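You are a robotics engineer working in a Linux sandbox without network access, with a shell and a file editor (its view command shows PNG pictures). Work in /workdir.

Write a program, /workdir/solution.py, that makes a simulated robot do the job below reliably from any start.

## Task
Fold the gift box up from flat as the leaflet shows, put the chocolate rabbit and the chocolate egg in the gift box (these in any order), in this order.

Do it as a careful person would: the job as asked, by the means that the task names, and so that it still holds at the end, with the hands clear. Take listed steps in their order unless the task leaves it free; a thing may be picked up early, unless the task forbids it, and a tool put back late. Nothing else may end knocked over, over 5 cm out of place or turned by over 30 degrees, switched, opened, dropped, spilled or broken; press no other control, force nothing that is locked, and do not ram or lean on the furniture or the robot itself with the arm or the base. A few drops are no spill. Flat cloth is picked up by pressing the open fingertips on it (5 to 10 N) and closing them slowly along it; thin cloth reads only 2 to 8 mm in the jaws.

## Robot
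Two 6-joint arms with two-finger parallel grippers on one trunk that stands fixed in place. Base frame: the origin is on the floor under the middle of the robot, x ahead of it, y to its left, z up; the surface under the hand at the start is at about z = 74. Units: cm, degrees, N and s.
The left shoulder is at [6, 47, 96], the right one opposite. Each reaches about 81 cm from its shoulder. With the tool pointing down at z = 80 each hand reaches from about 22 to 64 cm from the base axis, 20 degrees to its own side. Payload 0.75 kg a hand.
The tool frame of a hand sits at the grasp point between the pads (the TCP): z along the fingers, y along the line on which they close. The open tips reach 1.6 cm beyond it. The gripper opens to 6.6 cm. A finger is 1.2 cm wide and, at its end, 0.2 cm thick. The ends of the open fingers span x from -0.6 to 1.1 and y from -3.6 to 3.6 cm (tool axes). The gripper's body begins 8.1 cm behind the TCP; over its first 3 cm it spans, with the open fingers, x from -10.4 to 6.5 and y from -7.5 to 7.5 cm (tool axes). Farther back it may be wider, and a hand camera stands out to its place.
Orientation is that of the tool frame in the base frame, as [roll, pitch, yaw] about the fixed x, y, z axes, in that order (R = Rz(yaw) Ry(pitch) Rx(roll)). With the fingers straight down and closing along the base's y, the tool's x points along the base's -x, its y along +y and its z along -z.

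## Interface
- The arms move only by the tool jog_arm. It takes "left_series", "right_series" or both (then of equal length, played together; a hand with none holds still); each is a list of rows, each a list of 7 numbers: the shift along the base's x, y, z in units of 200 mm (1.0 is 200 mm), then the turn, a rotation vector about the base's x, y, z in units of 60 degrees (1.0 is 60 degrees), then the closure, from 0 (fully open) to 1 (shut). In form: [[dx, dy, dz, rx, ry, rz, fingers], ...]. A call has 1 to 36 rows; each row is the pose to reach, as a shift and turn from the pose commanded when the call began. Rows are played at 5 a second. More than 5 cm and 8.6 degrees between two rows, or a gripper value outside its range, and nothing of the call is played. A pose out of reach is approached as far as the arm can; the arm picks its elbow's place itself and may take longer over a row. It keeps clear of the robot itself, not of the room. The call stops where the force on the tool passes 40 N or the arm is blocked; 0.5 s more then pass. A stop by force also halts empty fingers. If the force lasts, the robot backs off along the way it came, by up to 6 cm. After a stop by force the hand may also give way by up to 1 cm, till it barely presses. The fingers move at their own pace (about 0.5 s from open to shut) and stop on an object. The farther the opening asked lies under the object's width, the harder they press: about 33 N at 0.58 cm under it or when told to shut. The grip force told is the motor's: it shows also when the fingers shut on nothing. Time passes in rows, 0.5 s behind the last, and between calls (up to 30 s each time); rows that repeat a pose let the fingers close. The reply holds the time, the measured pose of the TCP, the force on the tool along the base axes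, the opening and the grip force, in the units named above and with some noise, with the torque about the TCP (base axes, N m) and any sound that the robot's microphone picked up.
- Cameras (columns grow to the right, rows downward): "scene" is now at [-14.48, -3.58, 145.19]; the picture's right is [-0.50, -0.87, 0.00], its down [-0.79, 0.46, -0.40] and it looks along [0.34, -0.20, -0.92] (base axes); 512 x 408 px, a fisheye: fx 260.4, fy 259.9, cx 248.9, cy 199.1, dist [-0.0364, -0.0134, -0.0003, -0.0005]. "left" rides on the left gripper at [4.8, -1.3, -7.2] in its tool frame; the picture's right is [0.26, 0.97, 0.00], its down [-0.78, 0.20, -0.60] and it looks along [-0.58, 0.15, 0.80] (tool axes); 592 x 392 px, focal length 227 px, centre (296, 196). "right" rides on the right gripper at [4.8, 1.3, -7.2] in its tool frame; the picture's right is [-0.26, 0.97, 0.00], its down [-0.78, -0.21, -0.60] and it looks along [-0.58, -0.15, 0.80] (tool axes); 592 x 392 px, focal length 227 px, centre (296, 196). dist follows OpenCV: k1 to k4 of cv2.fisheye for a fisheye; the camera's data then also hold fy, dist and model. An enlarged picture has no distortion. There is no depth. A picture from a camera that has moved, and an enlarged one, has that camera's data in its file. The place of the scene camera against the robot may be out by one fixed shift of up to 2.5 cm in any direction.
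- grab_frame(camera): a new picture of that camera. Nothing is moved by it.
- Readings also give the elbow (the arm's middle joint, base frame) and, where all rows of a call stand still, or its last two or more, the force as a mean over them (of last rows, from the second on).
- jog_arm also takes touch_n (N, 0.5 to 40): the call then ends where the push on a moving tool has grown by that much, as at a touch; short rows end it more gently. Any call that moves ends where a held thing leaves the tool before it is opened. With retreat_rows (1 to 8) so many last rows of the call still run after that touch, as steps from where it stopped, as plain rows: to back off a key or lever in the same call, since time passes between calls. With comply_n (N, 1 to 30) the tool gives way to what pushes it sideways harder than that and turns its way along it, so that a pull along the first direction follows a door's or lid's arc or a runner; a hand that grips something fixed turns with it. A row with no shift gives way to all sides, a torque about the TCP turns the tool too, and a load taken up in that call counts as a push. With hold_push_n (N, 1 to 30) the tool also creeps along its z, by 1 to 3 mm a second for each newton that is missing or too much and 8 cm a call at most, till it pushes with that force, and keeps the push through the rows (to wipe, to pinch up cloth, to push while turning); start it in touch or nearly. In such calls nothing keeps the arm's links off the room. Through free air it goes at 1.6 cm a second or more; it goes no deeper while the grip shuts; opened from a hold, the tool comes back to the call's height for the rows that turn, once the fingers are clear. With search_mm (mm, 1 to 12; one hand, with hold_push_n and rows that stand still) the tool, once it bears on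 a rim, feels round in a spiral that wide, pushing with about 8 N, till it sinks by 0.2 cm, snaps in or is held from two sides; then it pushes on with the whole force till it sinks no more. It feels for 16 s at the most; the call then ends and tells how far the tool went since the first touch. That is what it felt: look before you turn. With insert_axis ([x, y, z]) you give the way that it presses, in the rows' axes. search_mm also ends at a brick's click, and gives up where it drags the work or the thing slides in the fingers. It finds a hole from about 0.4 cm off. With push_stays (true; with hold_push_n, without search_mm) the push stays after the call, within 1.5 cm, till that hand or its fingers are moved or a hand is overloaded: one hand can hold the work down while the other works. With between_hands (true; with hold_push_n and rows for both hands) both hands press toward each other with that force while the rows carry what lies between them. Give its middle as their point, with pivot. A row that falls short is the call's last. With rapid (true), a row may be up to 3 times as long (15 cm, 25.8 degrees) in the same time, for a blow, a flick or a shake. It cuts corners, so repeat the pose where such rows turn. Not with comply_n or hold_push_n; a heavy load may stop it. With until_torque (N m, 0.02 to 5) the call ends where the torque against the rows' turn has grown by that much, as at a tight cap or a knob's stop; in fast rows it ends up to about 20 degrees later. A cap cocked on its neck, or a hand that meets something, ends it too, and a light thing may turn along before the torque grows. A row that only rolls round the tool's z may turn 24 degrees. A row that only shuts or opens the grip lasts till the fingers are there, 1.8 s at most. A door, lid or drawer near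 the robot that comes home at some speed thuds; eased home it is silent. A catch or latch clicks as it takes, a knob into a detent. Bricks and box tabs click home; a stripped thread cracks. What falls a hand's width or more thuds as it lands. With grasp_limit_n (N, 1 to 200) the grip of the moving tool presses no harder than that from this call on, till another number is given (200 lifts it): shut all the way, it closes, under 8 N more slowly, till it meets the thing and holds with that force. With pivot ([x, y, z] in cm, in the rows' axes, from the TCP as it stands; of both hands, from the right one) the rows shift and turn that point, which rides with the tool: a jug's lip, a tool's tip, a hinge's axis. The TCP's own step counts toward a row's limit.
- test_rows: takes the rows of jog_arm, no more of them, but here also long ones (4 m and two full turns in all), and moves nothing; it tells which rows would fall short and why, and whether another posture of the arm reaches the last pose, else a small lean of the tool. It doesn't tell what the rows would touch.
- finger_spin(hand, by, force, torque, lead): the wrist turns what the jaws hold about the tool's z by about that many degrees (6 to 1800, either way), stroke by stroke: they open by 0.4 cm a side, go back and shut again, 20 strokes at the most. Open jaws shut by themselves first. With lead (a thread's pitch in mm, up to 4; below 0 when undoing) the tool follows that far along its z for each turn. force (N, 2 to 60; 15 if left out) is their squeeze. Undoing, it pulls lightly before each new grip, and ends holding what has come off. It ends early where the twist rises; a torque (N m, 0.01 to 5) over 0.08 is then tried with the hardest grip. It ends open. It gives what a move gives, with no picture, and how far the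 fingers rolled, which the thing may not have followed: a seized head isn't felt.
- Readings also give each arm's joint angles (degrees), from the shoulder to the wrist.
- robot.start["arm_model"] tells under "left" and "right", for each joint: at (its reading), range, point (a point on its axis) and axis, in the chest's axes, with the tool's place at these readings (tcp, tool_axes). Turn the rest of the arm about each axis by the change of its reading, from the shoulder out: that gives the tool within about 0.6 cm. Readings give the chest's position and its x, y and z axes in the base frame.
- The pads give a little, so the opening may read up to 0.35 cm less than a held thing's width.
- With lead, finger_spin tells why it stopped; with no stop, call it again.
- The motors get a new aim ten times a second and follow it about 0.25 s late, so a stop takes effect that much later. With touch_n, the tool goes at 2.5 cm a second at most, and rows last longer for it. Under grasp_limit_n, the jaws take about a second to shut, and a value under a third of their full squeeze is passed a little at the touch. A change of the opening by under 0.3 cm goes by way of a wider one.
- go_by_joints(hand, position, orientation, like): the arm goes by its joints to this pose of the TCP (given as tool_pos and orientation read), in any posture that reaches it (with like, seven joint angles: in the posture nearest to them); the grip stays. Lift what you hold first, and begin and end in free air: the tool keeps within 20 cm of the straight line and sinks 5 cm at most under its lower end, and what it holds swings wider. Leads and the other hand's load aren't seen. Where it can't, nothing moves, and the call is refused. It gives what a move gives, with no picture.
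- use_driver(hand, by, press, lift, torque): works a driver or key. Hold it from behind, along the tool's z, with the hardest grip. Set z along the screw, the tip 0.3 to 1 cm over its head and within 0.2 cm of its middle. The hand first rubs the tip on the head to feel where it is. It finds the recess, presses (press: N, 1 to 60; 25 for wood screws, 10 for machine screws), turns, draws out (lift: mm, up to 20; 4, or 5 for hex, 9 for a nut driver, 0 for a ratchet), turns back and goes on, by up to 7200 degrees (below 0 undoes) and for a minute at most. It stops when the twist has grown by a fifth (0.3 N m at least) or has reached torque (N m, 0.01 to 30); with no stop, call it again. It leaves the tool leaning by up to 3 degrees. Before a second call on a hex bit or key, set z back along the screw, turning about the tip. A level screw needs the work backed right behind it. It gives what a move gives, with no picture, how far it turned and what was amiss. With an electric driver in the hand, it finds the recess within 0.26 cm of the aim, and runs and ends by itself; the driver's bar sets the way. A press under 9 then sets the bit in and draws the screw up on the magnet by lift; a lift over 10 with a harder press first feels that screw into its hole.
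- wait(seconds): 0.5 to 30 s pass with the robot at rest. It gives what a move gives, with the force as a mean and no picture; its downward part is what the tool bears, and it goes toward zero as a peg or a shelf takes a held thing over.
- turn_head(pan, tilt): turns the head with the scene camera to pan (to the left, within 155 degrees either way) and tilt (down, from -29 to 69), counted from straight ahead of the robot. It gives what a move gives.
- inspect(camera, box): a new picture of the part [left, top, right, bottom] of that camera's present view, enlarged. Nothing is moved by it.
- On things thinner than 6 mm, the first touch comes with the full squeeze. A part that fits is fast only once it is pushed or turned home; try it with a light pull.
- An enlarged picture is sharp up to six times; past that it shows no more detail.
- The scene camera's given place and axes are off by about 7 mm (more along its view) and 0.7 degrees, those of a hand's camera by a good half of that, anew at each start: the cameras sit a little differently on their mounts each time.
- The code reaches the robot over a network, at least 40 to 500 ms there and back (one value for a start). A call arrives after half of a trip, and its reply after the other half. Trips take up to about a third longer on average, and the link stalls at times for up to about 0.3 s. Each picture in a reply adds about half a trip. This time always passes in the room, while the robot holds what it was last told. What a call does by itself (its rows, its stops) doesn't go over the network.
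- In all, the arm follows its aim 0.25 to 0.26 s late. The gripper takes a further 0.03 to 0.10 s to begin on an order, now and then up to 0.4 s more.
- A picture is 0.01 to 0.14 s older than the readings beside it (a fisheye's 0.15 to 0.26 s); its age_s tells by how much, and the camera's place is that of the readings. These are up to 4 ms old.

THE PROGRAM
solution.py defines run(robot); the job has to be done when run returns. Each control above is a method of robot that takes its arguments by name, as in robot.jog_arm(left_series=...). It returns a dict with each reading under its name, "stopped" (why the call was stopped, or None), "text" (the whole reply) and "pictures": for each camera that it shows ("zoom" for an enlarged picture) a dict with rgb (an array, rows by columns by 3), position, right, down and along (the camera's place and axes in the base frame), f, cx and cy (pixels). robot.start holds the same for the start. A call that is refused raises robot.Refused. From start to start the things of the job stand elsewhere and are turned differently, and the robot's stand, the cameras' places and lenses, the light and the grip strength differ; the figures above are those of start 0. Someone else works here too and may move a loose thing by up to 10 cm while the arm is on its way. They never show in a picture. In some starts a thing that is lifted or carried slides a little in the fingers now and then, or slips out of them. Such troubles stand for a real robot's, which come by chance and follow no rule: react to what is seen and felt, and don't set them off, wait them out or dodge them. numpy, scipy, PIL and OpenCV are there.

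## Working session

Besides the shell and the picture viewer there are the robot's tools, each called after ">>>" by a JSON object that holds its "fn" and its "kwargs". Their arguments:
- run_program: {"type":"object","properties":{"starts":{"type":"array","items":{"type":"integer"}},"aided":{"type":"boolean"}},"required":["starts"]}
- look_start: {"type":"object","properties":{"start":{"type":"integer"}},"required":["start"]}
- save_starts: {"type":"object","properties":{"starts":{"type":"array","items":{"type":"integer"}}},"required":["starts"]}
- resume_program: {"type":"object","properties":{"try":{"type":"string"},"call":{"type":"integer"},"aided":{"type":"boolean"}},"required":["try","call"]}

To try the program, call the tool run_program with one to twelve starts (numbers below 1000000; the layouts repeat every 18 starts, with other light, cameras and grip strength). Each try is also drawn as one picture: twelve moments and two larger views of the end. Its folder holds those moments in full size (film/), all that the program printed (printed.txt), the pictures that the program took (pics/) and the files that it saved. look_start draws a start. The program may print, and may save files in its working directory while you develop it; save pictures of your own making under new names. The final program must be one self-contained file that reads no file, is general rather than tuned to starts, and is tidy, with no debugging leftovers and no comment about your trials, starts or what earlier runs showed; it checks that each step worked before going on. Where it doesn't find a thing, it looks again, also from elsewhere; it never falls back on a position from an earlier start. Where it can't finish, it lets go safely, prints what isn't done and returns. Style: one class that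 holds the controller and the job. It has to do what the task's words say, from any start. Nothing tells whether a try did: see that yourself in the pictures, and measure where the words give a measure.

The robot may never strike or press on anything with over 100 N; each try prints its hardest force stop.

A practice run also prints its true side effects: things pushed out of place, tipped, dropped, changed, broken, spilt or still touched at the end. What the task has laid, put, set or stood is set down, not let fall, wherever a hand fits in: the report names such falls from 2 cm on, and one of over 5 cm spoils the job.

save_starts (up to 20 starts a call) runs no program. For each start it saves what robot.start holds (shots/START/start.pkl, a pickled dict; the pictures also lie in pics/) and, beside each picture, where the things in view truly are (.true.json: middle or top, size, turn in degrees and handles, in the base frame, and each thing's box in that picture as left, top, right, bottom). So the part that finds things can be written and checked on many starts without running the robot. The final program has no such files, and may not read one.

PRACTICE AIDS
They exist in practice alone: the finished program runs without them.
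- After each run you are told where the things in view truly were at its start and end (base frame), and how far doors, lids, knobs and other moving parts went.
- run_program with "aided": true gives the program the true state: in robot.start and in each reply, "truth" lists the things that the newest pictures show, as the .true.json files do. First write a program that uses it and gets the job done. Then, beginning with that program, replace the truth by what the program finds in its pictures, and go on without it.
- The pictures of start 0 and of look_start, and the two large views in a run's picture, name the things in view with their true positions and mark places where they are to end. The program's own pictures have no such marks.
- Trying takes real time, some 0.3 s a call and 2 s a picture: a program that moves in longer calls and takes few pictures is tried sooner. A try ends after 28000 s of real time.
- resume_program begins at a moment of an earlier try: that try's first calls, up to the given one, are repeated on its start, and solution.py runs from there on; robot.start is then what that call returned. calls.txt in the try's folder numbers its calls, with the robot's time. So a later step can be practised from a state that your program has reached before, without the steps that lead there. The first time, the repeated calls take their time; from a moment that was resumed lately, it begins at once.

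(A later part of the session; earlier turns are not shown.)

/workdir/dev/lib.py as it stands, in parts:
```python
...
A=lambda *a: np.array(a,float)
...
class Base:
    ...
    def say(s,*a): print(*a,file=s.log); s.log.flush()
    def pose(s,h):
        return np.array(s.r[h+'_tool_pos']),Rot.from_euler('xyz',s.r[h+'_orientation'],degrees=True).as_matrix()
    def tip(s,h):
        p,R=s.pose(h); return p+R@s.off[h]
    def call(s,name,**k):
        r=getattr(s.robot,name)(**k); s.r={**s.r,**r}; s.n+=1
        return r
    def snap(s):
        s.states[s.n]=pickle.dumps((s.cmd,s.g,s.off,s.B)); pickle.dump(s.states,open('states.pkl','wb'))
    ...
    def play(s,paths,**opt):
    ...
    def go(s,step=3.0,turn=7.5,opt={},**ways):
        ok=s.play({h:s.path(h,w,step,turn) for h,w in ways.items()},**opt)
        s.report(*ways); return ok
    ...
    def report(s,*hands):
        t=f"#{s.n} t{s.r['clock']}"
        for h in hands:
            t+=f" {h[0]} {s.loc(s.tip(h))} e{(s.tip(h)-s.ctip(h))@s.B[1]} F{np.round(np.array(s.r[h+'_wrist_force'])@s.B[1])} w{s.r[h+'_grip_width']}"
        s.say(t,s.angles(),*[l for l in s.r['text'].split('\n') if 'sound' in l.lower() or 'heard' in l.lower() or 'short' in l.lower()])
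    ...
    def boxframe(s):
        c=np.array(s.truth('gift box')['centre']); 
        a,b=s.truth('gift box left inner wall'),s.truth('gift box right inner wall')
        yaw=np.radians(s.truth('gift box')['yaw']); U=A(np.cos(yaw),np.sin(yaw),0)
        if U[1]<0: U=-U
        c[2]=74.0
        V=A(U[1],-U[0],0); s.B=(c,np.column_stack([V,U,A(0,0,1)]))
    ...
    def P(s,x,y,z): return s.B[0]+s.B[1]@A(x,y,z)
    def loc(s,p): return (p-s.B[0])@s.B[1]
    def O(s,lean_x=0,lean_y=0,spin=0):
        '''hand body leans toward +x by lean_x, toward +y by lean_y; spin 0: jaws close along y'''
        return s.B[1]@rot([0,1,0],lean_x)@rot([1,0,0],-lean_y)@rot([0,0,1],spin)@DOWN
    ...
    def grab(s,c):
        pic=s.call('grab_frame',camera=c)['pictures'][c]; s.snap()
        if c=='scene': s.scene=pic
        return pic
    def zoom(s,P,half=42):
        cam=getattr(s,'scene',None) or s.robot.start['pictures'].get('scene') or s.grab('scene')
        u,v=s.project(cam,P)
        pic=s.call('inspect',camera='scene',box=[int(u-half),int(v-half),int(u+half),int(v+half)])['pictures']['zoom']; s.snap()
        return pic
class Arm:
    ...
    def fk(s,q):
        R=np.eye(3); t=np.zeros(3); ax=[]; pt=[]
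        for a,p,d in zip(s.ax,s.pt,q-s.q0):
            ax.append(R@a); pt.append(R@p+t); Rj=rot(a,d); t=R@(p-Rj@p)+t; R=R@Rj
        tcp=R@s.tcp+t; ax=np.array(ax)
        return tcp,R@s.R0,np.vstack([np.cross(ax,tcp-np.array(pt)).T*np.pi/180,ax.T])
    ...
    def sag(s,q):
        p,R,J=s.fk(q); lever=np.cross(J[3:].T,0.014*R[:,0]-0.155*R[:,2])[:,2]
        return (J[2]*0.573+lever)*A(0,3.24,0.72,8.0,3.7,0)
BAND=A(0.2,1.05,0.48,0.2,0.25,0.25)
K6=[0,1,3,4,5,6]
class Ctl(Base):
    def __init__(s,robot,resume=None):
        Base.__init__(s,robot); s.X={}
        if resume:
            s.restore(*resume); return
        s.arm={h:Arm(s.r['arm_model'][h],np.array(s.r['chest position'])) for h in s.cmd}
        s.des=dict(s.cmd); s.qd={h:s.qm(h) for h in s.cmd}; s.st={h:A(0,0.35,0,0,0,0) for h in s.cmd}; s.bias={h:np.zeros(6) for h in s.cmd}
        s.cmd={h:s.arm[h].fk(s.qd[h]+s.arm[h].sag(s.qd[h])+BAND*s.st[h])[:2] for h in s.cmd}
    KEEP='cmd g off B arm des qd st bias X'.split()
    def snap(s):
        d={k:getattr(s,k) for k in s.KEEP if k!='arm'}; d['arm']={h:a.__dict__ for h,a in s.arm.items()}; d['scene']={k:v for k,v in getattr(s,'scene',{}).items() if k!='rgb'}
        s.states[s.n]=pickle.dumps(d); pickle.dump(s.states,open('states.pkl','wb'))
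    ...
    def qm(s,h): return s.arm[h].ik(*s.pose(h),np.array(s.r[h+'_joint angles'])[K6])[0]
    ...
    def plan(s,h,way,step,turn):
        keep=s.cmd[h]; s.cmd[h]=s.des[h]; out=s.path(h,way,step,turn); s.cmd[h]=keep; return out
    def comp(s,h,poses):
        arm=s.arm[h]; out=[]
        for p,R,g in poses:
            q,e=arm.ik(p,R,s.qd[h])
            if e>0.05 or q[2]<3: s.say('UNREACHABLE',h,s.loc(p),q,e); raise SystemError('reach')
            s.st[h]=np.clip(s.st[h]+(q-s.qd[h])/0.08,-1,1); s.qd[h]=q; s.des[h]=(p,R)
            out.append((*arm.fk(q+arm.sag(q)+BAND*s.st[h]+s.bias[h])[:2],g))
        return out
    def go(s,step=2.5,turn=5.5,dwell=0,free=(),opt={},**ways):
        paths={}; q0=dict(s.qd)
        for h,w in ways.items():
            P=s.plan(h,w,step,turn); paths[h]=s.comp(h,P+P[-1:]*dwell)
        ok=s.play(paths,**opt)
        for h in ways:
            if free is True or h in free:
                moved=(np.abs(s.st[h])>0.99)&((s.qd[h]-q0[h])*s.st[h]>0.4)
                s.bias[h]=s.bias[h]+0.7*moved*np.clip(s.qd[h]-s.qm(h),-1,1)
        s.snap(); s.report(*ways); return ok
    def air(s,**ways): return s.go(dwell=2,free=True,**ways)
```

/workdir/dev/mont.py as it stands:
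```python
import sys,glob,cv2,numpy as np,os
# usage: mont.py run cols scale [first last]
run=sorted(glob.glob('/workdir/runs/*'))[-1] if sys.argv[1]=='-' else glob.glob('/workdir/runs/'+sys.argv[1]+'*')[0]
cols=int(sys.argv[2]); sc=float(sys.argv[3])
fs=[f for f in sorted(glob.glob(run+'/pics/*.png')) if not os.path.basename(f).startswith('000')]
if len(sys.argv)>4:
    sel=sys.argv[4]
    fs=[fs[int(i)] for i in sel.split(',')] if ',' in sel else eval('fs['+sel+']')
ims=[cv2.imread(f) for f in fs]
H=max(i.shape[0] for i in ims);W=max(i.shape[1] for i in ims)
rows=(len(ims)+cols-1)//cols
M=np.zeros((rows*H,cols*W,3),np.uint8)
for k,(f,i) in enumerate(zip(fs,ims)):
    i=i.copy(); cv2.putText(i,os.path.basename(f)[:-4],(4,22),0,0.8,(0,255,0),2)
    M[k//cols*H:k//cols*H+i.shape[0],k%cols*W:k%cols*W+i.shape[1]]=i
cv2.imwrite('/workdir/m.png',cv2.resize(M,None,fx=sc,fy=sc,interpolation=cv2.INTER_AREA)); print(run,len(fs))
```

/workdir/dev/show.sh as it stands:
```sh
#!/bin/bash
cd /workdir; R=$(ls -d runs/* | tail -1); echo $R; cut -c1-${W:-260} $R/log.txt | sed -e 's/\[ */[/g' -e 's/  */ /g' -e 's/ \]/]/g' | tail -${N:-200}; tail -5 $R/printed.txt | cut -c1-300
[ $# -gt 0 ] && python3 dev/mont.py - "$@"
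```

View /workdir/m.png

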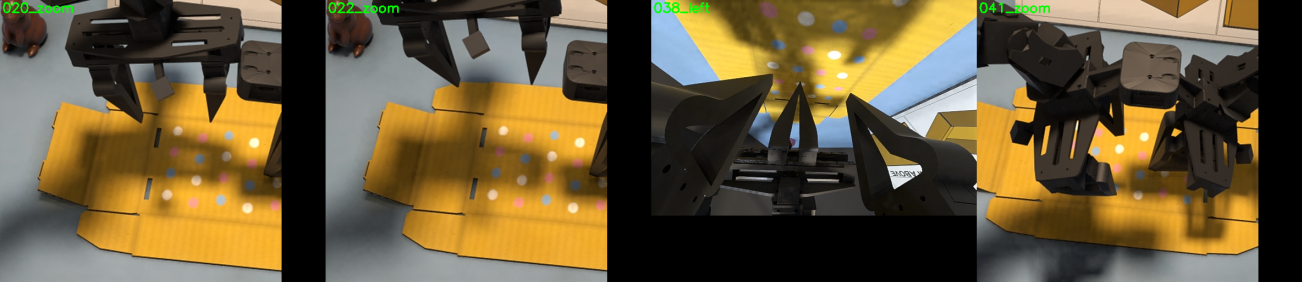

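```bash
cd /workdir; python3 - <<'EOF'
s=open('dev/lib.py').read()
s=s.replace("""        s.des=dict(s.cmd); s.qd={h:s.qm(h) for h in s.cmd}; s.st={h:A(0,0.35,0,0,0,0) for h in s.cmd}; s.bias={h:np.zeros(6) for h in s.cmd}
""","""        s.resync()
    def resync(s):
        s.des={h:s.pose(h) for h in s.cmd}; s.qd={h:s.qm(h) for h in s.cmd}; s.st={h:A(0,0.35,0,0,0,0) for h in s.cmd}; s.bias={h:np.zeros(6) for h in s.cmd}
""")
s=s.replace("""            P=s.plan(h,w,step,turn); paths[h]=s.comp(h,P+P[-1:]*dwell)
        ok=s.play(paths,**opt)
""","""            P=s.plan(h,w,step,turn); PP[h]=P; paths[h]=s.comp(h,P+P[-1:]*dwell)
        n=max(map(len,PP.values())); gap=min(hand_gap(*[PP[h][min(i,len(PP[h])-1)] for h in('left','right')]) for i in range(n))
        if gap<1.5: s.say('   hand gap %.1f'%gap)
        ok=s.play(paths,**opt)
        if not ok: s.resync()
""").replace("paths={}; q0=dict(s.qd)","paths={}; q0=dict(s.qd); PP={h:[(*s.des[h],s.g[h])] for h in s.des}")
s=s.replace("class Ctl(Base):","""def hand_boxes(g):
    w=3.3*(1-g); B=[(-2.6,2.6,-7.6,7.6,-11.5,-7.0),(-10.6,-2.6,-2.3,2.3,-13,-8),(2.6,6.5,-2.6,2.6,-8.8,-5.8),(-2.8,2.8,-3,3,-22,-11)]
    for z0,z1,a,t in((-7,-3,1.7,2.8),(-3,-0.7,1.3,1.9),(-0.7,1.6,0.9,1.0)): B+=[(-a,a,w,w+t,z0,z1),(-a,a,-w-t,-w,z0,z1)]
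    return np.array(B).reshape(-1,3,2)
def hand_points(p,R,g):
    out=[]
    for b in hand_boxes(g):
        ax=[np.linspace(lo,hi,int((hi-lo)/1.6)+2) for lo,hi in b]; out.append(np.stack(np.meshgrid(*ax),-1).reshape(-1,3))
    return np.vstack(out)@R.T+p
def hand_gap(a,b):
    if np.linalg.norm(a[0]-b[0])>40: return 20.
    best=99
    for u,v in((a,b),(b,a)):
        X=((hand_points(*u)-v[0])@v[1])[:,None,:]; B=hand_boxes(v[2])
        d=np.maximum(B[:,:,0]-X,X-B[:,:,1]); best=min(best,(np.linalg.norm(np.maximum(d,0),axis=2)+np.minimum(d.max(2),0)).min())
    return best
class Ctl(Base):""")
open('dev/lib.py','w').write(s)
EOF
cat > dev/e5.py <<'EOF'
def run(robot):
    s=Ctl(robot); P=s.P; O=s.O
    s.call('turn_head',pan=0,tilt=55); s.grab('scene'); s.boxframe()
    s.off['left']=A(0.6,-3.3,1.6); s.off['right']=A(0,0,1.6)
    s.air(left=[(P(-12,2,12),O(-8,30,-90),0),(P(-12,2,4),)],right=[(P(4,-2,12),O(15,-35,0),1),(P(4,-2,4),)])
    s.air(left=[(P(-12,2,1.5),)],right=[(P(4,-2,1.5),)])
    s.go(step=.5,left=[(P(-12,2,-0.2),)],right=[(P(3.6,-2.6,-1.4),)])
    s.go(step=.5,left=[(P(-10,1.5,-0.2),),(P(-8,1.5,-0.2),)],right=[(P(2.4,-2.6,-1.6),)])
    for x,z in ((-8,2),(-7.5,3.5),(-6.5,4.3),(-5.5,4),(-4.5,3.5),(-3.5,3)):
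        s.go(step=1,left=[(P(x,1.5,z),)])
        if z==2 : s.grab('left')
    s.grab('left')
    s.go(step=1,left=[(P(-9,1.5,4),),(P(-10,1.5,9),)]); s.zoom(P(0,2,2),45)
    s.call('wait',seconds=5); s.report()
EOF
cat dev/lib.py dev/e5.py > solution.py
```

```text
(no output)
```

>>> {"fn": "run_program", "kwargs": {"starts": [0], "aided": true}}

```text
start 0: the program ran to its end; ended at 35 s after 17 calls; force stops 0; side effects: favour is still touched; picture: runs/011_start0/film.png
truly, at the start (base frame, cm): gift box middle [39.7, -4.1, 74.1], turned -96.0 degrees; chocolate rabbit middle [58.6, 19.6, 77.9], turned 77.0 degrees; gift box inside top [40.1, -4.1, 74.3], turned -96.0 degrees; chocolate egg middle [34.7, -43.0, 75.5], turned 110.0 degrees; gift box left front ear middle [32.5, 8.4, 74.1], turned to 0.0 degrees (shut 90.0, open 0.0); gift box left wall top middle [41.2, 10.3, 74.1], turned to 0.0 degrees (shut 90.0, open 0.0); gift box left outer wall middle [40.9, 7.6, 74.1], turned to 0.0 degrees (shut 90.0, open 0.0); gift box left inner wall middle [41.5, 13.0, 74.1], turned to 0.0 degrees (shut 90.0, open 0.0); gift box right inner wall middle [37.8, -21.1, 74.1], turned to 0.0 degrees (shut 90.0, open 0.0); gift box right wall top middle [38.1, -18.5, 74.1], turned to 0.0 degrees (shut 90.0, open 0.0); gift box front wall middle [31.1, -3.2, 74.1], turned to 0.0 degrees (shut 90.0, open 0.0); gift box right back ear middle [46.8, -16.6, 74.1], turned to 0.0 degrees (shut 90.0, open 0.0); gift box left back ear middle [49.3, 6.7, 74.1], turned to 0.0 degrees (shut 90.0, open 0.0); gift box right outer wall middle [38.4, -15.7, 74.1], turned to 0.0 degrees (shut 90.0, open 0.0); gift box right front ear middle [30.0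, -14.8, 74.1], turned to 0.0 degrees (shut 90.0, open 0.0); gift box back wall middle [48.2, -5.0, 74.1], turned to -0.0 degrees (shut 90.0, open 0.0)
truly, at the end (base frame, cm): gift box middle [41.2, -4.2, 74.1], turned -98.0 degrees; chocolate rabbit middle [58.6, 19.6, 77.9], turned 77.0 degrees; gift box inside top [41.6, -4.2, 74.3], turned -98.0 degrees; chocolate egg middle [34.7, -43.0, 75.5], turned 110.0 degrees; gift box back wall middle [49.7, -5.4, 74.2], turned to 0.3 degrees (shut 90.0, open 0.0); gift box right outer wall middle [39.5, -15.8, 74.2], turned to 0.2 degrees (shut 90.0, open 0.0); gift box front wall middle [32.7, -2.9, 74.2], turned to 0.6 degrees (shut 90.0, open 0.0); gift box right back ear middle [47.9, -16.9, 74.2], turned to 0.2 degrees (shut 90.0, open 0.0); gift box right wall top middle [39.1, -18.5, 74.2], turned to 0.0 degrees (shut 90.0, open 0.0); gift box right front ear middle [31.2, -14.5, 74.2], turned to 0.1 degrees (shut 90.0, open 0.0); gift box right inner wall middle [38.7, -21.2, 74.2], turned to -0.0 degrees (shut 90.0, open 0.0); gift box left front ear middle [34.5, 8.6, 74.2], turned to 0.1 degrees (shut 90.0, open 0.0); gift box left outer wall middle [42.9, 7.5, 74.2], turned to 0.2 degrees (shut 90.0, open 0.0); gift box left back ear middle [51.2, 6.2, 74.2], turned to 0.0 degrees (shut 90.0, open 0.0); gift box left wall top middle [43.3, 10.2, 74.2], turned to -0.0 degrees (shut 90.0, open 0.0); gift box left inner wall middle [43.6, 12.8, 74.2], turned to -0.0 degrees (shut 90.0, open 0.0)
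truly, parts that move: gift box left front ear turns from 90 (shut) to 0 (open) degrees: 0 at the start, 0 to 0.1 on the way, 0.1 at the end; gift box left wall top turns from 90 (shut) to 0 (open) degrees: 0 at the start, 0 to 0 on the way, -0 at the end; gift box left outer wall turns from 90 (shut) to 0 (open) degrees: 0 at the start, 0 to 0.4 on the way, 0.2 at the end; gift box left inner wall turns from 90 (shut) to 0 (open) degrees: 0 at the start, 0 to 0 on the way, -0 at the end; gift box right inner wall turns from 90 (shut) to 0 (open) degrees: 0 at the start, 0 to 0 on the way, -0 at the end; gift box right wall top turns from 90 (shut) to 0 (open) degrees: 0 at the start, 0 to 0 on the way, 0 at the end; gift box front wall turns from 90 (shut) to 0 (open) degrees: 0 at the start, 0 to 0.6 on the way, 0.6 at the end; gift box right back ear turns from 90 (shut) to 0 (open) degrees: 0 at the start, 0 to 0.2 on the way, 0.2 at the end
```

```bash
cd /workdir; dev/show.sh 4 0.55 1:
```

```text
runs/011_start0
#3 t8.5 l [-12.04 2.23 3.93] e[-0.04 0.23 -0.07] F[-0. 2. 4.] w6.63 r [3.87 -1.96 3.91] e[-0.13 0.04 -0.09] F[-0. -0. 5.] w0.0 box[39.7, -4.1, 74.1]-96.0,0
#4 t10.0 l [-12.37 2.34 1.26] e[-0.37 0.34 -0.24] F[-8. 11. 7.] w6.63 r [3.93 -1.91 1.64] e[-0.07 0.09 0.14] F[-13. -12. 7.] w0.0 box[39.7, -4.1, 74.1]-96.0,0
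#5 t12.2 l [-12.05 1.68 0.12] e[-0.05 -0.32 0.32] F[-10. 12. 11.] w6.63 r [3.99 -1.85 0.63] e[0.39 0.75 2.03] F[1. 1. 19.] w0.0 box[39.8, -3.9, 74.1]-96.0,0
#6 t15.1 l [-9.98 0.45 0.11] e[-1.98 -1.05 0.31] F[-25. 17. 14.] w6.63 r [3.96 -2.08 0.68] e[1.56 0.52 2.28] F[14. 6. 4.] w0.0 box[40.6, -4.4, 74.1]-94.0,0
#7 t16.6 l [-8.73 1.54 1.16] e[-0.73 0.04 -0.84] F[11. -12. -11.] w6.63 box[41.4, -4.2, 74.1]-98.0,0 FW=1
#9 t18.5 l [-7.65 1.44 3.15] e[-0.15 -0.06 -0.35] F[-1. 1. -9.] w6.63 box[41.3, -4.2, 74.1]-98.0,0 FW=1
#10 t19.9 l [-6.56 1.43 4.04] e[-0.06 -0.07 -0.26] F[-11. 10. -0.] w6.63 box[41.3, -4.2, 74.1]-98.0,0 FW=1
#11 t21.2 l [-5.5 1.34 4.01] e[0. -0.16 0.01] F[-15. 13. 3.] w6.63 box[41.3, -4.2, 74.1]-98.0,0 FW=1
#12 t22.5 l [-4.55 1.32 3.59] e[-0.05 -0.18 0.09] F[-15. 13. 3.] w6.63 box[41.3, -4.2, 74.1]-98.0,0 FW=1
#13 t23.8 l [-3.51 1.37 3.13] e[-0.01 -0.13 0.13] F[-15. 13. 4.] w6.63 box[41.3, -4.2, 74.1]-98.0,0 FW=1
#15 t27.8 l [-10.04 1.53 8.52] e[-0.04 0.03 -0.48] F[11. -12. -8.] w6.63 box[41.2, -4.2, 74.1]-98.0,0 FW=1
#17 t34.4 box[41.2, -4.2, 74.1]-98.0,0 FW=1
/workdir/runs/011_start0 3
```

View /workdir/m.png

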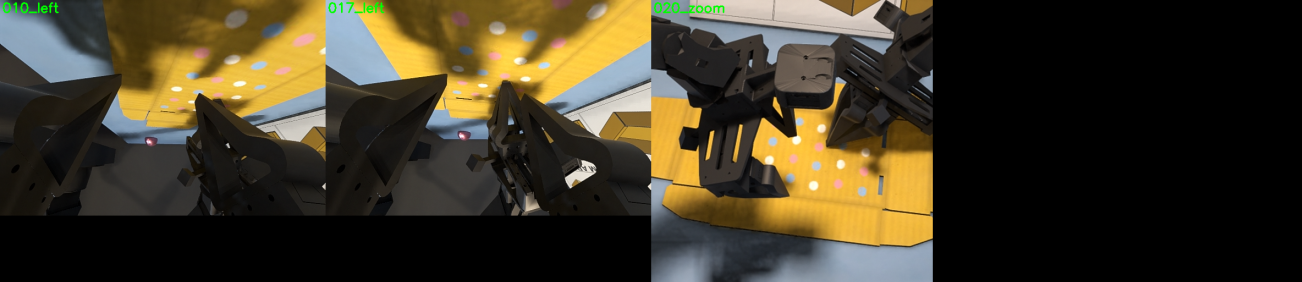

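```bash
cd /workdir
python3 - <<'EOF'
s=open('dev/lib.py').read()
s=s.replace("""            out.append((*arm.fk(q+arm.sag(q)+BAND*s.st[h]+s.bias[h])[:2],g))
""","""            J=arm.fk(q)[2]; Jt=J[:3]*0.573+np.cross(J[3:].T,R@s.off[h]/100).T
            d=Jt.T@s.X.get('F'+h,np.zeros(3))/KP if F is None else Jt.T@F[i]/KP
            if load: s.st[h]=np.clip(d/0.2,-1,1)
            out.append((*arm.fk(q+arm.sag(q)+BAND*s.st[h]+s.bias[h]+d)[:2],g))
""").replace("def comp(s,h,poses):","def comp(s,h,poses,F=None,load=False):").replace("        for p,R,g in poses:\n            q,e","        for i,(p,R,g) in enumerate(poses):\n            q,e")
s=s.replace("K6=[0","KP=A(2.5,2.4,3.6,0.8,0.9,0.5)\nK6=[0")
s=s.replace("free=(),opt={},**ways):\n        paths={}","free=(),opt={},F={},load=(),**ways):\n        paths={}")
s=s.replace("paths[h]=s.comp(h,P+P[-1:]*dwell)","""P=P+P[-1:]*dwell
            F0=s.X.get('F'+h,np.zeros(3)); F1=s.B[1]@A(*F[h]) if h in F else F0; s.X['F'+h]=F1
            paths[h]=s.comp(h,P,[F0+(F1-F0)*(i+1)/len(P) for i in range(len(P))],h in load)""")
s+='''    def here(s,h):
        s.des[h]=s.pose(h); s.qd[h]=s.qm(h)
    def push(s,h,F,rows=3):
        s.go(**{h:[(None,)]*rows},F={h:F},load=(h,))
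'''
open('dev/lib.py','w').write(s)
EOF
cat > dev/e5.py <<'EOF'
def run(robot):
    s=Ctl(robot); P=s.P; O=s.O
    s.call('turn_head',pan=0,tilt=55); s.grab('scene'); s.boxframe()
    s.off['left']=A(0.6,-3.3,1.6); s.off['right']=A(0,0,1.6)
    s.air(left=[(P(-12,1,12),O(-8,30,-90),0),(P(-12,1,4),)],right=[(P(4,-1,12),O(15,-35,0),1),(P(4,-1,4),)])
    s.air(left=[(P(-12,1,1.5),)],right=[(P(4,-1,1.5),)])
    s.go(step=.5,right=[(P(4,-1,0.3),)])
    for f in (8,16,22): s.push('right',(0,0,-f))
    s.push('right',(-5,0,-22))
    for lean,g,N in ((-8,0,10),(-8,0,18),(3,0.5,14),(-20,0,14),(-20,1,14)):
        s.say('--- variant',lean,g,N); s.boxframe()
        s.off['left']=A(0.6,-3.3*(1-g)+(0.2 if g==1 else 0),1.6)
        s.air(left=[(P(-12,1,4),O(lean,30,-90),g),(P(-12,1,1.5),)])
        s.go(step=.5,left=[(P(-12,1,-0.1),)]); z0=s.loc(s.tip('left'))[2]
        s.go(step=.5,left=[(P(-10.6,1,z0-0.1),)],F={'left':(3,0,-2)})
        s.go(left=[(None,)]*3,F={'left':(N,0,-1)})
        s.go(step=0.3,left=[(P(-10.6,1,z0+0.6),)],F={'left':(N,0,1)})
        s.go(step=0.3,left=[(P(-10.5,1,z0+1.2),)],F={'left':(N,0,0)})
        s.go(step=0.7,left=[(P(-12,1,z0+1.2),)],F={'left':(0,0,0)})
EOF
cat dev/lib.py dev/e5.py > solution.py
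```

```text
(no output)
```

>>> {"fn": "run_program", "kwargs": {"starts": [0], "aided": true}}

```text
start 0: the program crashed; ended at 17 s after 9 calls; force stops 1, the hardest at 43 N; side effects: none; picture: runs/012_start0/film.png
truly, at the start (base frame, cm): gift box middle [39.7, -4.1, 74.1], turned -96.0 degrees; chocolate rabbit middle [58.6, 19.6, 77.9], turned 77.0 degrees; gift box inside top [40.1, -4.1, 74.3], turned -96.0 degrees; chocolate egg middle [34.7, -43.0, 75.5], turned 110.0 degrees; gift box left front ear middle [32.5, 8.4, 74.1], turned to 0.0 degrees (shut 90.0, open 0.0); gift box left wall top middle [41.2, 10.3, 74.1], turned to 0.0 degrees (shut 90.0, open 0.0); gift box left outer wall middle [40.9, 7.6, 74.1], turned to 0.0 degrees (shut 90.0, open 0.0); gift box left inner wall middle [41.5, 13.0, 74.1], turned to 0.0 degrees (shut 90.0, open 0.0); gift box right inner wall middle [37.8, -21.1, 74.1], turned to 0.0 degrees (shut 90.0, open 0.0); gift box right wall top middle [38.1, -18.5, 74.1], turned to 0.0 degrees (shut 90.0, open 0.0); gift box front wall middle [31.1, -3.2, 74.1], turned to 0.0 degrees (shut 90.0, open 0.0); gift box right back ear middle [46.8, -16.6, 74.1], turned to 0.0 degrees (shut 90.0, open 0.0); gift box left back ear middle [49.3, 6.7, 74.1], turned to 0.0 degrees (shut 90.0, open 0.0); gift box right outer wall middle [38.4, -15.7, 74.1], turned to 0.0 degrees (shut 90.0, open 0.0); gift box right front ear middle [30.0, -14.8, 74.1], turned to 0.0 degrees (shut 90.0, open 0.0); gift box back wall middle [48.2, -5.0, 74.1], turned to -0.0 degrees (shut 90.0, open 0.0)
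truly, at the end (base frame, cm): gift box middle [39.6, -4.1, 74.1], turned -96.0 degrees; chocolate rabbit middle [58.6, 19.6, 77.9], turned 77.0 degrees; gift box inside top [40.0, -4.2, 74.3], turned -96.0 degrees; chocolate egg middle [34.7, -43.0, 75.5], turned 110.0 degrees; gift box front wall middle [31.1, -3.2, 74.2], turned to 0.2 degrees (shut 90.0, open 0.0); gift box back wall middle [48.2, -5.0, 74.2], turned to 0.2 degrees (shut 90.0, open 0.0); gift box left front ear middle [32.5, 8.4, 74.2], turned to 0.0 degrees (shut 90.0, open 0.0); gift box right back ear middle [46.8, -16.6, 74.2], turned to 0.0 degrees (shut 90.0, open 0.0); gift box right outer wall middle [38.4, -15.8, 74.2], turned to 0.3 degrees (shut 90.0, open 0.0); gift box right front ear middle [30.0, -14.9, 74.2], turned to 0.0 degrees (shut 90.0, open 0.0); gift box right wall top middle [38.1, -18.5, 74.2], turned to -0.0 degrees (shut 90.0, open 0.0); gift box left back ear middle [49.3, 6.6, 74.2], turned to 0.1 degrees (shut 90.0, open 0.0); gift box left outer wall middle [40.9, 7.5, 74.2], turned to 0.2 degrees (shut 90.0, open 0.0); gift box left wall top middle [41.2, 10.3, 74.2], turned to -0.0 degrees (shut 90.0, open 0.0); gift box right inner wall middle [37.8, -21.2, 74.2], turned to -0.0 degrees (shut 90.0, open 0.0); gift box left inner wall middle [41.5, 12.9, 74.2], turned to -0.0 degrees (shut 90.0, open 0.0)
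truly, parts that move: gift box left front ear turns from 90 (shut) to 0 (open) degrees: 0 at the start, 0 to 0 on the way, 0 at the end; gift box left wall top turns from 90 (shut) to 0 (open) degrees: 0 at the start, 0 to 0 on the way, -0 at the end; gift box left outer wall turns from 90 (shut) to 0 (open) degrees: 0 at the start, 0 to 0.2 on the way, 0.2 at the end; gift box left inner wall turns from 90 (shut) to 0 (open) degrees: 0 at the start, 0 to 0 on the way, -0 at the end; gift box right inner wall turns from 90 (shut) to 0 (open) degrees: 0 at the start, 0 to 0 on the way, -0 at the end; gift box right wall top turns from 90 (shut) to 0 (open) degrees: 0 at the start, 0 to 0 on the way, -0 at the end; gift box front wall turns from 90 (shut) to 0 (open) degrees: 0 at the start, 0 to 0.2 on the way, 0.2 at the end; gift box right back ear turns from 90 (shut) to 0 (open) degrees: 0 at the start, 0 to 0 on the way, 0 at the end
Traceback (most recent call last):
  File "solution.py", line 205, in run
    s.push('right',(-5,0,-22))
    ~~~~~~^^^^^^^^^^^^^^^^^^^^
  File "solution.py", line 196, in push
    s.go(**{h:[(None,)]*rows},F={h:F},load=(h,))
    ~~~~^^^^^^^^^^^^^^^^^^^^^^^^^^^^^^^^^^^^^^^^
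  File "solution.py", line 185, in go
    ok=s.play(paths,**opt)
  File "solution.py", line 37, in play
    s.call('jog_arm',**{h+'_series':s.rows(h,P) for h,P in part.items()},**opt)
    ~~~~~~^^^^^^^^^^^^^^^^^^^^^^^^^^^^^^^^^^^^^^^^^^^^^^^^^^^^^^^^^^^^^^^^^^^^^
  File "solution.py", line 23, in call
    r=getattr(s.robot,name)(**k); s.r={**s.r,**r}; s.n+=1
Refused: row 1 steps farther than a row can; nothing moved
```

```bash
cd /workdir; dev/show.sh
```

```text
runs/012_start0
#3 t8.5 l [-12.04 1.07 4.09] e[-0.04 0.07 0.09] F[3. -3. 5.] w6.63 r [3.94 -0.97 4.06] e[-0.06 0.03 0.06] F[2. 1. 5.] w0.0 box[39.7, -4.1, 74.1]-96.0,0
#4 t10.0 l [-12.14 1.26 1.43] e[-0.14 0.26 -0.07] F[-3. 5. 6.] w6.63 r [4.04 -1.03 1.52] e[0.04 -0.03 0.02] F[-13. -13. 7.] w0.0 box[39.7, -4.1, 74.1]-96.0,0
#5 t11.6 r [4.13 -0.84 0.7] e[0.13 0.16 0.4] F[-14. -12. 10.] w0.0 box[39.7, -4.0, 74.1]-96.0,0
#6 t13.0 r [4.18 -0.82 0.63] e[0.18 0.18 0.33] F[-8. -7. 21.] w0.0 box[39.7, -4.0, 74.1]-96.0,0
#7 t14.5 r [4.2 -0.82 0.6] e[0.2 0.18 0.3] F[6. 5. 33.] w0.0 box[39.7, -4.0, 74.1]-96.0,0
STOP stopped in row 3 (right hand): the force on the tool passed its limit at 43 N (the readings are from after the stop); the commanded pose is now the measured one
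#8 t16.2 r [4.21 -0.57 1.02] e[0. 0. 0.] F[-5. -3. 3.] w0.0 box[39.6, -4.1, 74.1]-96.0,0
    return self._answer()
           ~~~~~~~~~~~~^^
Refused: row 1 steps farther than a row can; nothing moved
```

```bash
cd /workdir; python3 - <<'EOF'
s=open('dev/lib.py').read()
s=s.replace("KP=A(2.5,2.4,3.6,0.8,0.9,0.5)","KP=A(3.0,3.5,5.2,1.0,1.3,0.7)")
s=s.replace("    def resync(s):\n","    def resync(s):\n        s.X.pop('Fleft',0); s.X.pop('Fright',0)\n")
s=s.replace("        s.snap(); s.report(*ways); return ok","        s.snap(); s.report(*ways)\n        with open('data.pkl','ab') as f: pickle.dump((s.n,dict(s.cmd),dict(s.qd),dict(s.st),dict(s.bias),dict(s.off),{k:v for k,v in s.r.items() if k.startswith(('left','right'))}),f)\n        return ok")
open('dev/lib.py','w').write(s)
s=open('dev/e5.py').read()
s=s.replace("for f in (8,16,22)","for f in (8,18)").replace("(-5,0,-22)","(-5,0,-18)")
open('dev/e5.py','w').write(s)
EOF
cat dev/lib.py dev/e5.py > solution.py
```

```text
(no output)
```

>>> {"fn": "run_program", "kwargs": {"starts": [0], "aided": true}}

```text
start 0: the program ran to its end; ended at 74 s after 43 calls; force stops 1, the hardest at 40 N; side effects: favour is still touched; picture: runs/013_start0/film.png
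truly, at the start (base frame, cm): gift box middle [39.7, -4.1, 74.1], turned -96.0 degrees; chocolate rabbit middle [58.6, 19.6, 77.9], turned 77.0 degrees; gift box inside top [40.1, -4.1, 74.3], turned -96.0 degrees; chocolate egg middle [34.7, -43.0, 75.5], turned 110.0 degrees; gift box left front ear middle [32.5, 8.4, 74.1], turned to 0.0 degrees (shut 90.0, open 0.0); gift box left wall top middle [41.2, 10.3, 74.1], turned to 0.0 degrees (shut 90.0, open 0.0); gift box left outer wall middle [40.9, 7.6, 74.1], turned to 0.0 degrees (shut 90.0, open 0.0); gift box left inner wall middle [41.5, 13.0, 74.1], turned to 0.0 degrees (shut 90.0, open 0.0); gift box right inner wall middle [37.8, -21.1, 74.1], turned to 0.0 degrees (shut 90.0, open 0.0); gift box right wall top middle [38.1, -18.5, 74.1], turned to 0.0 degrees (shut 90.0, open 0.0); gift box front wall middle [31.1, -3.2, 74.1], turned to 0.0 degrees (shut 90.0, open 0.0); gift box right back ear middle [46.8, -16.6, 74.1], turned to 0.0 degrees (shut 90.0, open 0.0); gift box left back ear middle [49.3, 6.7, 74.1], turned to 0.0 degrees (shut 90.0, open 0.0); gift box right outer wall middle [38.4, -15.7, 74.1], turned to 0.0 degrees (shut 90.0, open 0.0); gift box right front ear middle [30.0, -14.8, 74.1], turned to 0.0 degrees (shut 90.0, open 0.0); gift box back wall middle [48.2, -5.0, 74.1], turned to -0.0 degrees (shut 90.0, open 0.0)
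truly, at the end (base frame, cm): gift box middle [45.4, -5.2, 74.1], turned -104.0 degrees; chocolate rabbit middle [58.6, 19.6, 77.9], turned 77.0 degrees; gift box inside top [45.8, -5.3, 74.3], turned -104.0 degrees; chocolate egg middle [34.7, -43.0, 75.5], turned 110.0 degrees; gift box front wall middle [37.1, -3.1, 74.2], turned to 0.0 degrees (shut 90.0, open 0.0); gift box back wall middle [53.7, -7.4, 74.2], turned to 0.7 degrees (shut 90.0, open 0.0); gift box right outer wall middle [42.5, -16.6, 74.2], turned to 0.1 degrees (shut 90.0, open 0.0); gift box right front ear middle [34.3, -14.4, 74.2], turned to 1.0 degrees (shut 90.0, open 0.0); gift box left front ear middle [40.2, 8.2, 74.2], turned to 0.1 degrees (shut 90.0, open 0.0); gift box right wall top middle [41.8, -19.2, 74.2], turned to 0.1 degrees (shut 90.0, open 0.0); gift box left outer wall middle [48.4, 6.2, 74.2], turned to 0.2 degrees (shut 90.0, open 0.0); gift box right back ear middle [50.7, -18.6, 74.2], turned to 0.8 degrees (shut 90.0, open 0.0); gift box right inner wall middle [41.1, -21.8, 74.2], turned to 0.0 degrees (shut 90.0, open 0.0); gift box left wall top middle [49.1, 8.8, 74.2], turned to -0.2 degrees (shut 90.0, open 0.0); gift box left back ear middle [56.5, 4.0, 74.2], turned to 0.5 degrees (shut 90.0, open 0.0); gift box left inner wall middle [49.7, 11.4, 74.2], turned to -0.1 degrees (shut 90.0, open 0.0)
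truly, parts that move: gift box left front ear turns from 90 (shut) to 0 (open) degrees: 0 at the start, 0 to 0.1 on the way, 0.1 at the end; gift box left wall top turns from 90 (shut) to 0 (open) degrees: 0 at the start, -0.2 to 0 on the way, -0.2 at the end; gift box left outer wall turns from 90 (shut) to 0 (open) degrees: 0 at the start, 0 to 0.9 on the way, 0.2 at the end; gift box left inner wall turns from 90 (shut) to 0 (open) degrees: 0 at the start, -0.1 to 0 on the way, -0.1 at the end; gift box right inner wall turns from 90 (shut) to 0 (open) degrees: 0 at the start, 0 to 0 on the way, 0 at the end; gift box right wall top turns from 90 (shut) to 0 (open) degrees: 0 at the start, 0 to 0.1 on the way, 0.1 at the end; gift box front wall turns from 90 (shut) to 0 (open) degrees: 0 at the start, 0 to 7.2 on the way, 0 at the end; gift box right back ear turns from 90 (shut) to 0 (open) degrees: 0 at the start, 0 to 0.8 on the way, 0.8 at the end
```

```bash
cd /workdir; dev/show.sh | grep -v -e 'w6.63 r' | sed -e 's/, 74.1\]/]/'
```

```text
runs/013_start0
#5 t11.6 r [4.05 -0.75 0.71] e[0.05 0.25 0.41] F[-15. -12. 10.] w0.0 box[39.7, -4.0]-96.0,0
#6 t13.1 r [4.13 -0.69 0.63] e[0.13 0.31 0.33] F[3. 4. 15.] w0.0 box[39.8, -3.9]-96.0,0
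#7 t14.7 r [4.13 -0.7 0.62] e[0.13 0.3 0.32] F[8. 10. 25.] w0.0 box[39.8, -3.9]-96.0,0
#8 t16.2 r [4.09 -0.71 0.62] e[0.09 0.29 0.32] F[5. 2. 24.] w0.0 box[39.7, -3.9]-96.0,0
--- variant -8 0 10
#9 t18.1 l [-12.03 1.17 1.38] e[-0.03 0.17 -0.12] F[3. -3. 6.] w6.63 box[39.7, -3.9]-96.0,0
#10 t19.8 l [-11.69 0.71 0.12] e[0.31 -0.29 0.22] F[-9. 11. 9.] w6.63 box[39.7, -3.9]-96.0,0
#11 t21.3 l [-10.9 0.71 0.12] e[-0.3 -0.29 0.1] F[-22. 17. 12.] w6.63 box[39.7, -4.0]-96.0,0
#12 t22.8 l [-10.82 0.57 0.1] e[-0.22 -0.43 0.09] F[-22. 14. 16.] w6.64 box[39.7, -4.0]-96.0,0
#13 t24.4 l [-10.79 0.55 0.21] e[-0.19 -0.45 -0.51] F[-8. -10. -14.] w6.64 box[39.8, -4.1]-96.0,0 FW=1
#14 t26.0 l [-10.76 0.57 0.73] e[-0.26 -0.43 -0.59] F[-12. -2. -13.] w6.64 box[39.8, -4.1]-96.0,0 FW=7
#15 t27.5 l [-11.88 0.91 1.03] e[0.12 -0.09 -0.29] F[12. -14. -9.] w6.63 box[39.8, -4.1]-96.0,0
--- variant -8 0 18
#16 t29.4 l [-11.77 0.72 1.79] e[0.23 -0.28 0.29] F[-6. 8. 6.] w6.63 box[39.8, -4.1]-96.0,0
#17 t31.2 l [-11.85 0.73 0.13] e[0.15 -0.27 0.23] F[-9. 10. 8.] w6.63 box[39.8, -4.1]-96.0,0
#18 t32.7 l [-10.97 0.85 0.1] e[-0.37 -0.15 0.07] F[-20. 18. 13.] w6.63 box[39.8, -4.1]-96.0,0
STOP stopped in row 3 (right hand): the force on the tool passed its limit at 40 N (the readings are from after the stop); the commanded pose is now the measured one
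#19 t34.5 l [-10.36 0.75 0.12] e[0. 0. 0.] F[-0. -0. -0.] w6.58 box[40.4, -4.5]-97.0,0 BW=1 LBE=0 LOW=1 RBE=1 RFE=1 ROW=1
#20 t36.0 l [-7.6 1.57 1.78] e[3. 0.57 1.05] F[9. -10. -10.] w6.61 box[41.0, -4.5]-98.0,0 BW=1 LBE=0 LOW=1 RBE=1 RFE=1 ROW=1
#21 t37.5 l [-7.25 1.67 2.29] e[3.25 0.67 0.96] F[-0. -1. -10.] w6.61 box[41.0, -4.5]-98.0,0 BW=1 LBE=0 LOW=1 RBE=1 RFE=1 ROW=1
#22 t39.0 l [-12.34 0.9 1.1] e[-0.34 -0.1 -0.23] F[10. -12. -12.] w6.61 box[41.0, -4.5]-98.0,0 BW=1 LBE=0 LOW=1 RBE=1 RFE=1 ROW=1
--- variant 3 0.5 14
#23 t41.2 l [-12.17 0.86 1.76] e[-0.17 -0.14 0.26] F[-11. 12. 6.] w3.32 box[41.0, -4.5]-98.0,0 BW=1 LBE=0 LOW=1 RBE=1 RFE=1 ROW=1
#24 t42.9 l [-11.89 0.86 0.53] e[0.11 -0.14 0.63] F[-5. 6. 9.] w3.29 box[41.0, -4.6, 74.2]-98.0,0 BW=1 LBE=0 LOW=1 RBE=1 RFE=1 ROW=1
#25 t44.5 l [-10.57 1.06 0.56] e[0.03 0.06 0.14] F[-13. 12. 9.] w3.28 box[42.0, -4.7, 74.2]-99.0,0 BW=1 LBE=0 LOW=0 RBE=1 RFE=1 ROW=0
#26 t46.1 l [-8.26 1.8 0.71] e[2.34 0.8 0.28] F[-10. 8. 5.] w3.29 box[42.3, -4.7]-99.0,0 BW=1 LBE=0 LOW=0 RBE=1 RFE=1
#27 t47.6 l [-8. 1.73 1.63] e[2.6 0.73 0.5] F[6. -6. -10.] w3.29 box[42.3, -4.7]-99.0,0 BW=1 LBE=0 LOW=0 RBE=1 RFE=1
#28 t49.1 l [-7.84 1.77 2.23] e[2.66 0.77 0.5] F[2. -4. -10.] w3.29 box[42.3, -4.7]-99.0,0 BW=1 LBE=0 LOW=0 RBE=1 RFE=1
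#29 t50.8 l [-12.32 1.19 1.32] e[-0.32 0.19 -0.4] F[13. -14. -10.] w3.29 box[42.3, -4.7]-99.0,0 BW=1 LBE=0 LOW=0 RBE=1 RFE=1
--- variant -20 0 14
#30 t53.3 l [-12.46 1.01 1.43] e[-0.46 0.01 -0.07] F[2. 1. 5.] w6.6 box[42.3, -4.7]-99.0,0 BW=1 LBE=0 LOW=0 RBE=1 RFE=1
#31 t55.2 l [-12.31 1.02 0.16] e[-0.31 0.02 0.26] F[-9. 10. 12.] w6.6 box[42.3, -4.7]-99.0,0 BW=1 LBE=0 LOW=0 RBE=1 RFE=1
#32 t56.8 l [-10.59 1.06 0.14] e[0.01 0.06 0.08] F[-14. 11. 9.] w6.6 box[42.7, -4.7, 74.2]-99.0,0 BW=1 LBE=0 LOW=0 RBE=1 RFE=1
#33 t58.3 l [-8.32 1.85 0.59] e[2.28 0.85 0.53] F[-9. 8. 4.] w6.6 box[44.2, -4.9, 74.2]-101.0,0 BW=1 LBE=0 RBE=1 RFE=1
#34 t59.9 l [-7.86 1.73 1.76] e[2.74 0.73 1.] F[9. -8. -11.] w6.6 box[44.2, -4.9, 74.2]-101.0,0 BW=1 LBE=0 RBE=1 RFE=1
#35 t61.4 l [-7.92 1.69 2.29] e[2.58 0.69 0.92] F[3. -4. -9.] w6.6 box[44.2, -4.9, 74.2]-101.0,0 BW=1 LBE=0 RBE=1 RFE=1
#36 t63.0 l [-12.17 1.12 1.12] e[-0.17 0.12 -0.24] F[11. -12. -12.] w6.6 box[44.2, -4.9, 74.2]-101.0,0 BW=1 LBE=0 RBE=1 RFE=1
--- variant -20 1 14
#37 t64.8 l [-12.12 0.6 2.] e[-0.12 -0.4 0.5] F[0. 1. 4.] w0.0 box[44.2, -4.9, 74.2]-101.0,0 BW=1 LBE=0 RBE=1 RFE=1
#38 t66.5 l [-12.28 0.72 0.2] e[-0.28 -0.28 0.3] F[-6. 7. 13.] w0.0 box[44.2, -4.9, 74.2]-101.0,0 BW=1 LBE=0 RBE=1 RFE=1
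#39 t68.1 l [-10.94 1.04 0.17] e[-0.34 0.04 0.07] F[-14. 8. 9.] w0.0 box[44.2, -4.9, 74.2]-101.0,0 BW=1 LBE=0 RBE=1 RFE=1
#40 t69.6 l [-8.42 2.08 0.75] e[2.18 1.08 0.66] F[-8. 6. 8.] w0.0 box[45.4, -5.2]-104.0,0 BW=1 LBE=0 RBE=1 RFE=1
#41 t71.1 l [-8.23 2.1 1.87] e[2.37 1.1 1.07] F[12. -9. -13.] w0.0 box[45.4, -5.2]-104.0,0 BW=1 LBE=0 RBE=1 RFE=1
#42 t72.6 l [-8.27 2.15 2.04] e[2.23 1.15 0.64] F[-0. -3. -10.] w0.0 box[45.4, -5.2]-104.0,0 BW=1 LBE=0 RBE=1 RFE=1
#43 t74.1 l [-12.11 1.11 1.11] e[-0.11 0.11 -0.28] F[11. -12. -11.] w0.0 box[45.4, -5.2]-104.0,0 BW=1 LBE=0 RBE=1 RFE=1
```

```bash
cd /workdir
cat > dev/e5.py <<'EOF'
def run(robot):
    s=Ctl(robot,('013',14)); P=s.P; O=s.O
    def arc(a,r=4.75): return P(-6.15+0.1-r*np.cos(np.radians(a)),0.7,0.15+r*np.sin(np.radians(a)))
    for a,N in ((20,8),(30,6),(45,4),(60,3),(75,2)):
        s.go(step=0.4,left=[(arc(a),)],F={'left':(N*np.cos(np.radians(a)),0,-N*np.sin(np.radians(a))+1.5)})
        if a in (30,60): s.grab('left')
    s.go(step=0.5,left=[(P(-11,0.7,3),)],F={'left':(0,0,0)})
    for x in (-6.3,-5.3,-4.3,-3.3):
        s.go(step=0.7,left=[(P(x,0.7,3),)],dwell=1)
        if x==-4.3: s.grab('left')
        s.go(step=1,left=[(P(-9.5,0.7,3),)])
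    s.call('wait',seconds=10); s.report(); s.zoom(P(0,0,2),45)
EOF
cat dev/lib.py dev/e5.py > solution.py
```

```text
(no output)
```

>>> {"fn": "resume_program", "kwargs": {"try": "013_start0", "call": 14, "aided": true}}

```text
start 0: the program ran to its end; ended at 69 s after 19 calls; force stops 0; side effects: favour is still touched; picture: runs/014_start0/film.png
truly, at the start (base frame, cm): gift box middle [39.7, -4.1, 74.1], turned -96.0 degrees; chocolate rabbit middle [58.6, 19.6, 77.9], turned 77.0 degrees; gift box inside top [40.1, -4.1, 74.3], turned -96.0 degrees; chocolate egg middle [34.7, -43.0, 75.5], turned 110.0 degrees; gift box left front ear middle [32.5, 8.4, 74.1], turned to 0.0 degrees (shut 90.0, open 0.0); gift box left wall top middle [41.2, 10.3, 74.1], turned to 0.0 degrees (shut 90.0, open 0.0); gift box left outer wall middle [40.9, 7.6, 74.1], turned to 0.0 degrees (shut 90.0, open 0.0); gift box left inner wall middle [41.5, 13.0, 74.1], turned to 0.0 degrees (shut 90.0, open 0.0); gift box right inner wall middle [37.8, -21.1, 74.1], turned to 0.0 degrees (shut 90.0, open 0.0); gift box right wall top middle [38.1, -18.5, 74.1], turned to 0.0 degrees (shut 90.0, open 0.0); gift box front wall middle [31.1, -3.2, 74.1], turned to 0.0 degrees (shut 90.0, open 0.0); gift box right back ear middle [46.8, -16.6, 74.1], turned to 0.0 degrees (shut 90.0, open 0.0); gift box left back ear middle [49.3, 6.7, 74.1], turned to 0.0 degrees (shut 90.0, open 0.0); gift box right outer wall middle [38.4, -15.7, 74.1], turned to 0.0 degrees (shut 90.0, open 0.0); gift box right front ear middle [30.0, -14.8, 74.1], turned to 0.0 degrees (shut 90.0, open 0.0); gift box back wall middle [48.2, -5.0, 74.1], turned to -0.0 degrees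 (shut 90.0, open 0.0)
truly, at the end (base frame, cm): gift box middle [39.6, -4.1, 74.1], turned -96.0 degrees; chocolate rabbit middle [58.6, 19.6, 77.9], turned 77.0 degrees; gift box inside top [40.0, -4.1, 74.3], turned -96.0 degrees; chocolate egg middle [34.7, -43.0, 75.5], turned 110.0 degrees; gift box back wall middle [48.1, -5.0, 74.2], turned to 0.1 degrees (shut 90.0, open 0.0); gift box front wall middle [31.1, -3.2, 74.1], turned to -0.0 degrees (shut 90.0, open 0.0); gift box right outer wall middle [38.4, -15.8, 74.2], turned to 0.0 degrees (shut 90.0, open 0.0); gift box right back ear middle [46.8, -16.6, 74.2], turned to 0.0 degrees (shut 90.0, open 0.0); gift box left front ear middle [32.4, 8.4, 74.2], turned to 0.0 degrees (shut 90.0, open 0.0); gift box left outer wall middle [40.8, 7.6, 74.2], turned to 0.0 degrees (shut 90.0, open 0.0); gift box right wall top middle [38.1, -18.5, 74.2], turned to -0.0 degrees (shut 90.0, open 0.0); gift box right front ear middle [30.0, -14.8, 74.2], turned to 0.0 degrees (shut 90.0, open 0.0); gift box left back ear middle [49.2, 6.7, 74.2], turned to 0.0 degrees (shut 90.0, open 0.0); gift box left wall top middle [41.1, 10.3, 74.2], turned to -0.0 degrees (shut 90.0, open 0.0); gift box right inner wall middle [37.8, -21.2, 74.2], turned to -0.0 degrees (shut 90.0, open 0.0); gift box left inner wall middle [41.4, 13.0, 74.2], turned to -0.0 degrees (shut 90.0, open 0.0)
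truly, parts that move: gift box left front ear turns from 90 (shut) to 0 (open) degrees: 0 at the start, 0 to 0 on the way, 0 at the end; gift box left wall top turns from 90 (shut) to 0 (open) degrees: 0 at the start, 0 to 0 on the way, -0 at the end; gift box left outer wall turns from 90 (shut) to 0 (open) degrees: 0 at the start, 0 to 0 on the way, 0 at the end; gift box left inner wall turns from 90 (shut) to 0 (open) degrees: 0 at the start, 0 to 0 on the way, -0 at the end; gift box right inner wall turns from 90 (shut) to 0 (open) degrees: 0 at the start, 0 to 0 on the way, -0 at the end; gift box right wall top turns from 90 (shut) to 0 (open) degrees: 0 at the start, 0 to 0 on the way, -0 at the end; gift box front wall turns from 90 (shut) to 0 (open) degrees: 0 at the start, 0 to 8.1 on the way, -0 at the end; gift box right back ear turns from 90 (shut) to 0 (open) degrees: 0 at the start, 0 to 0 on the way, 0 at the end
```

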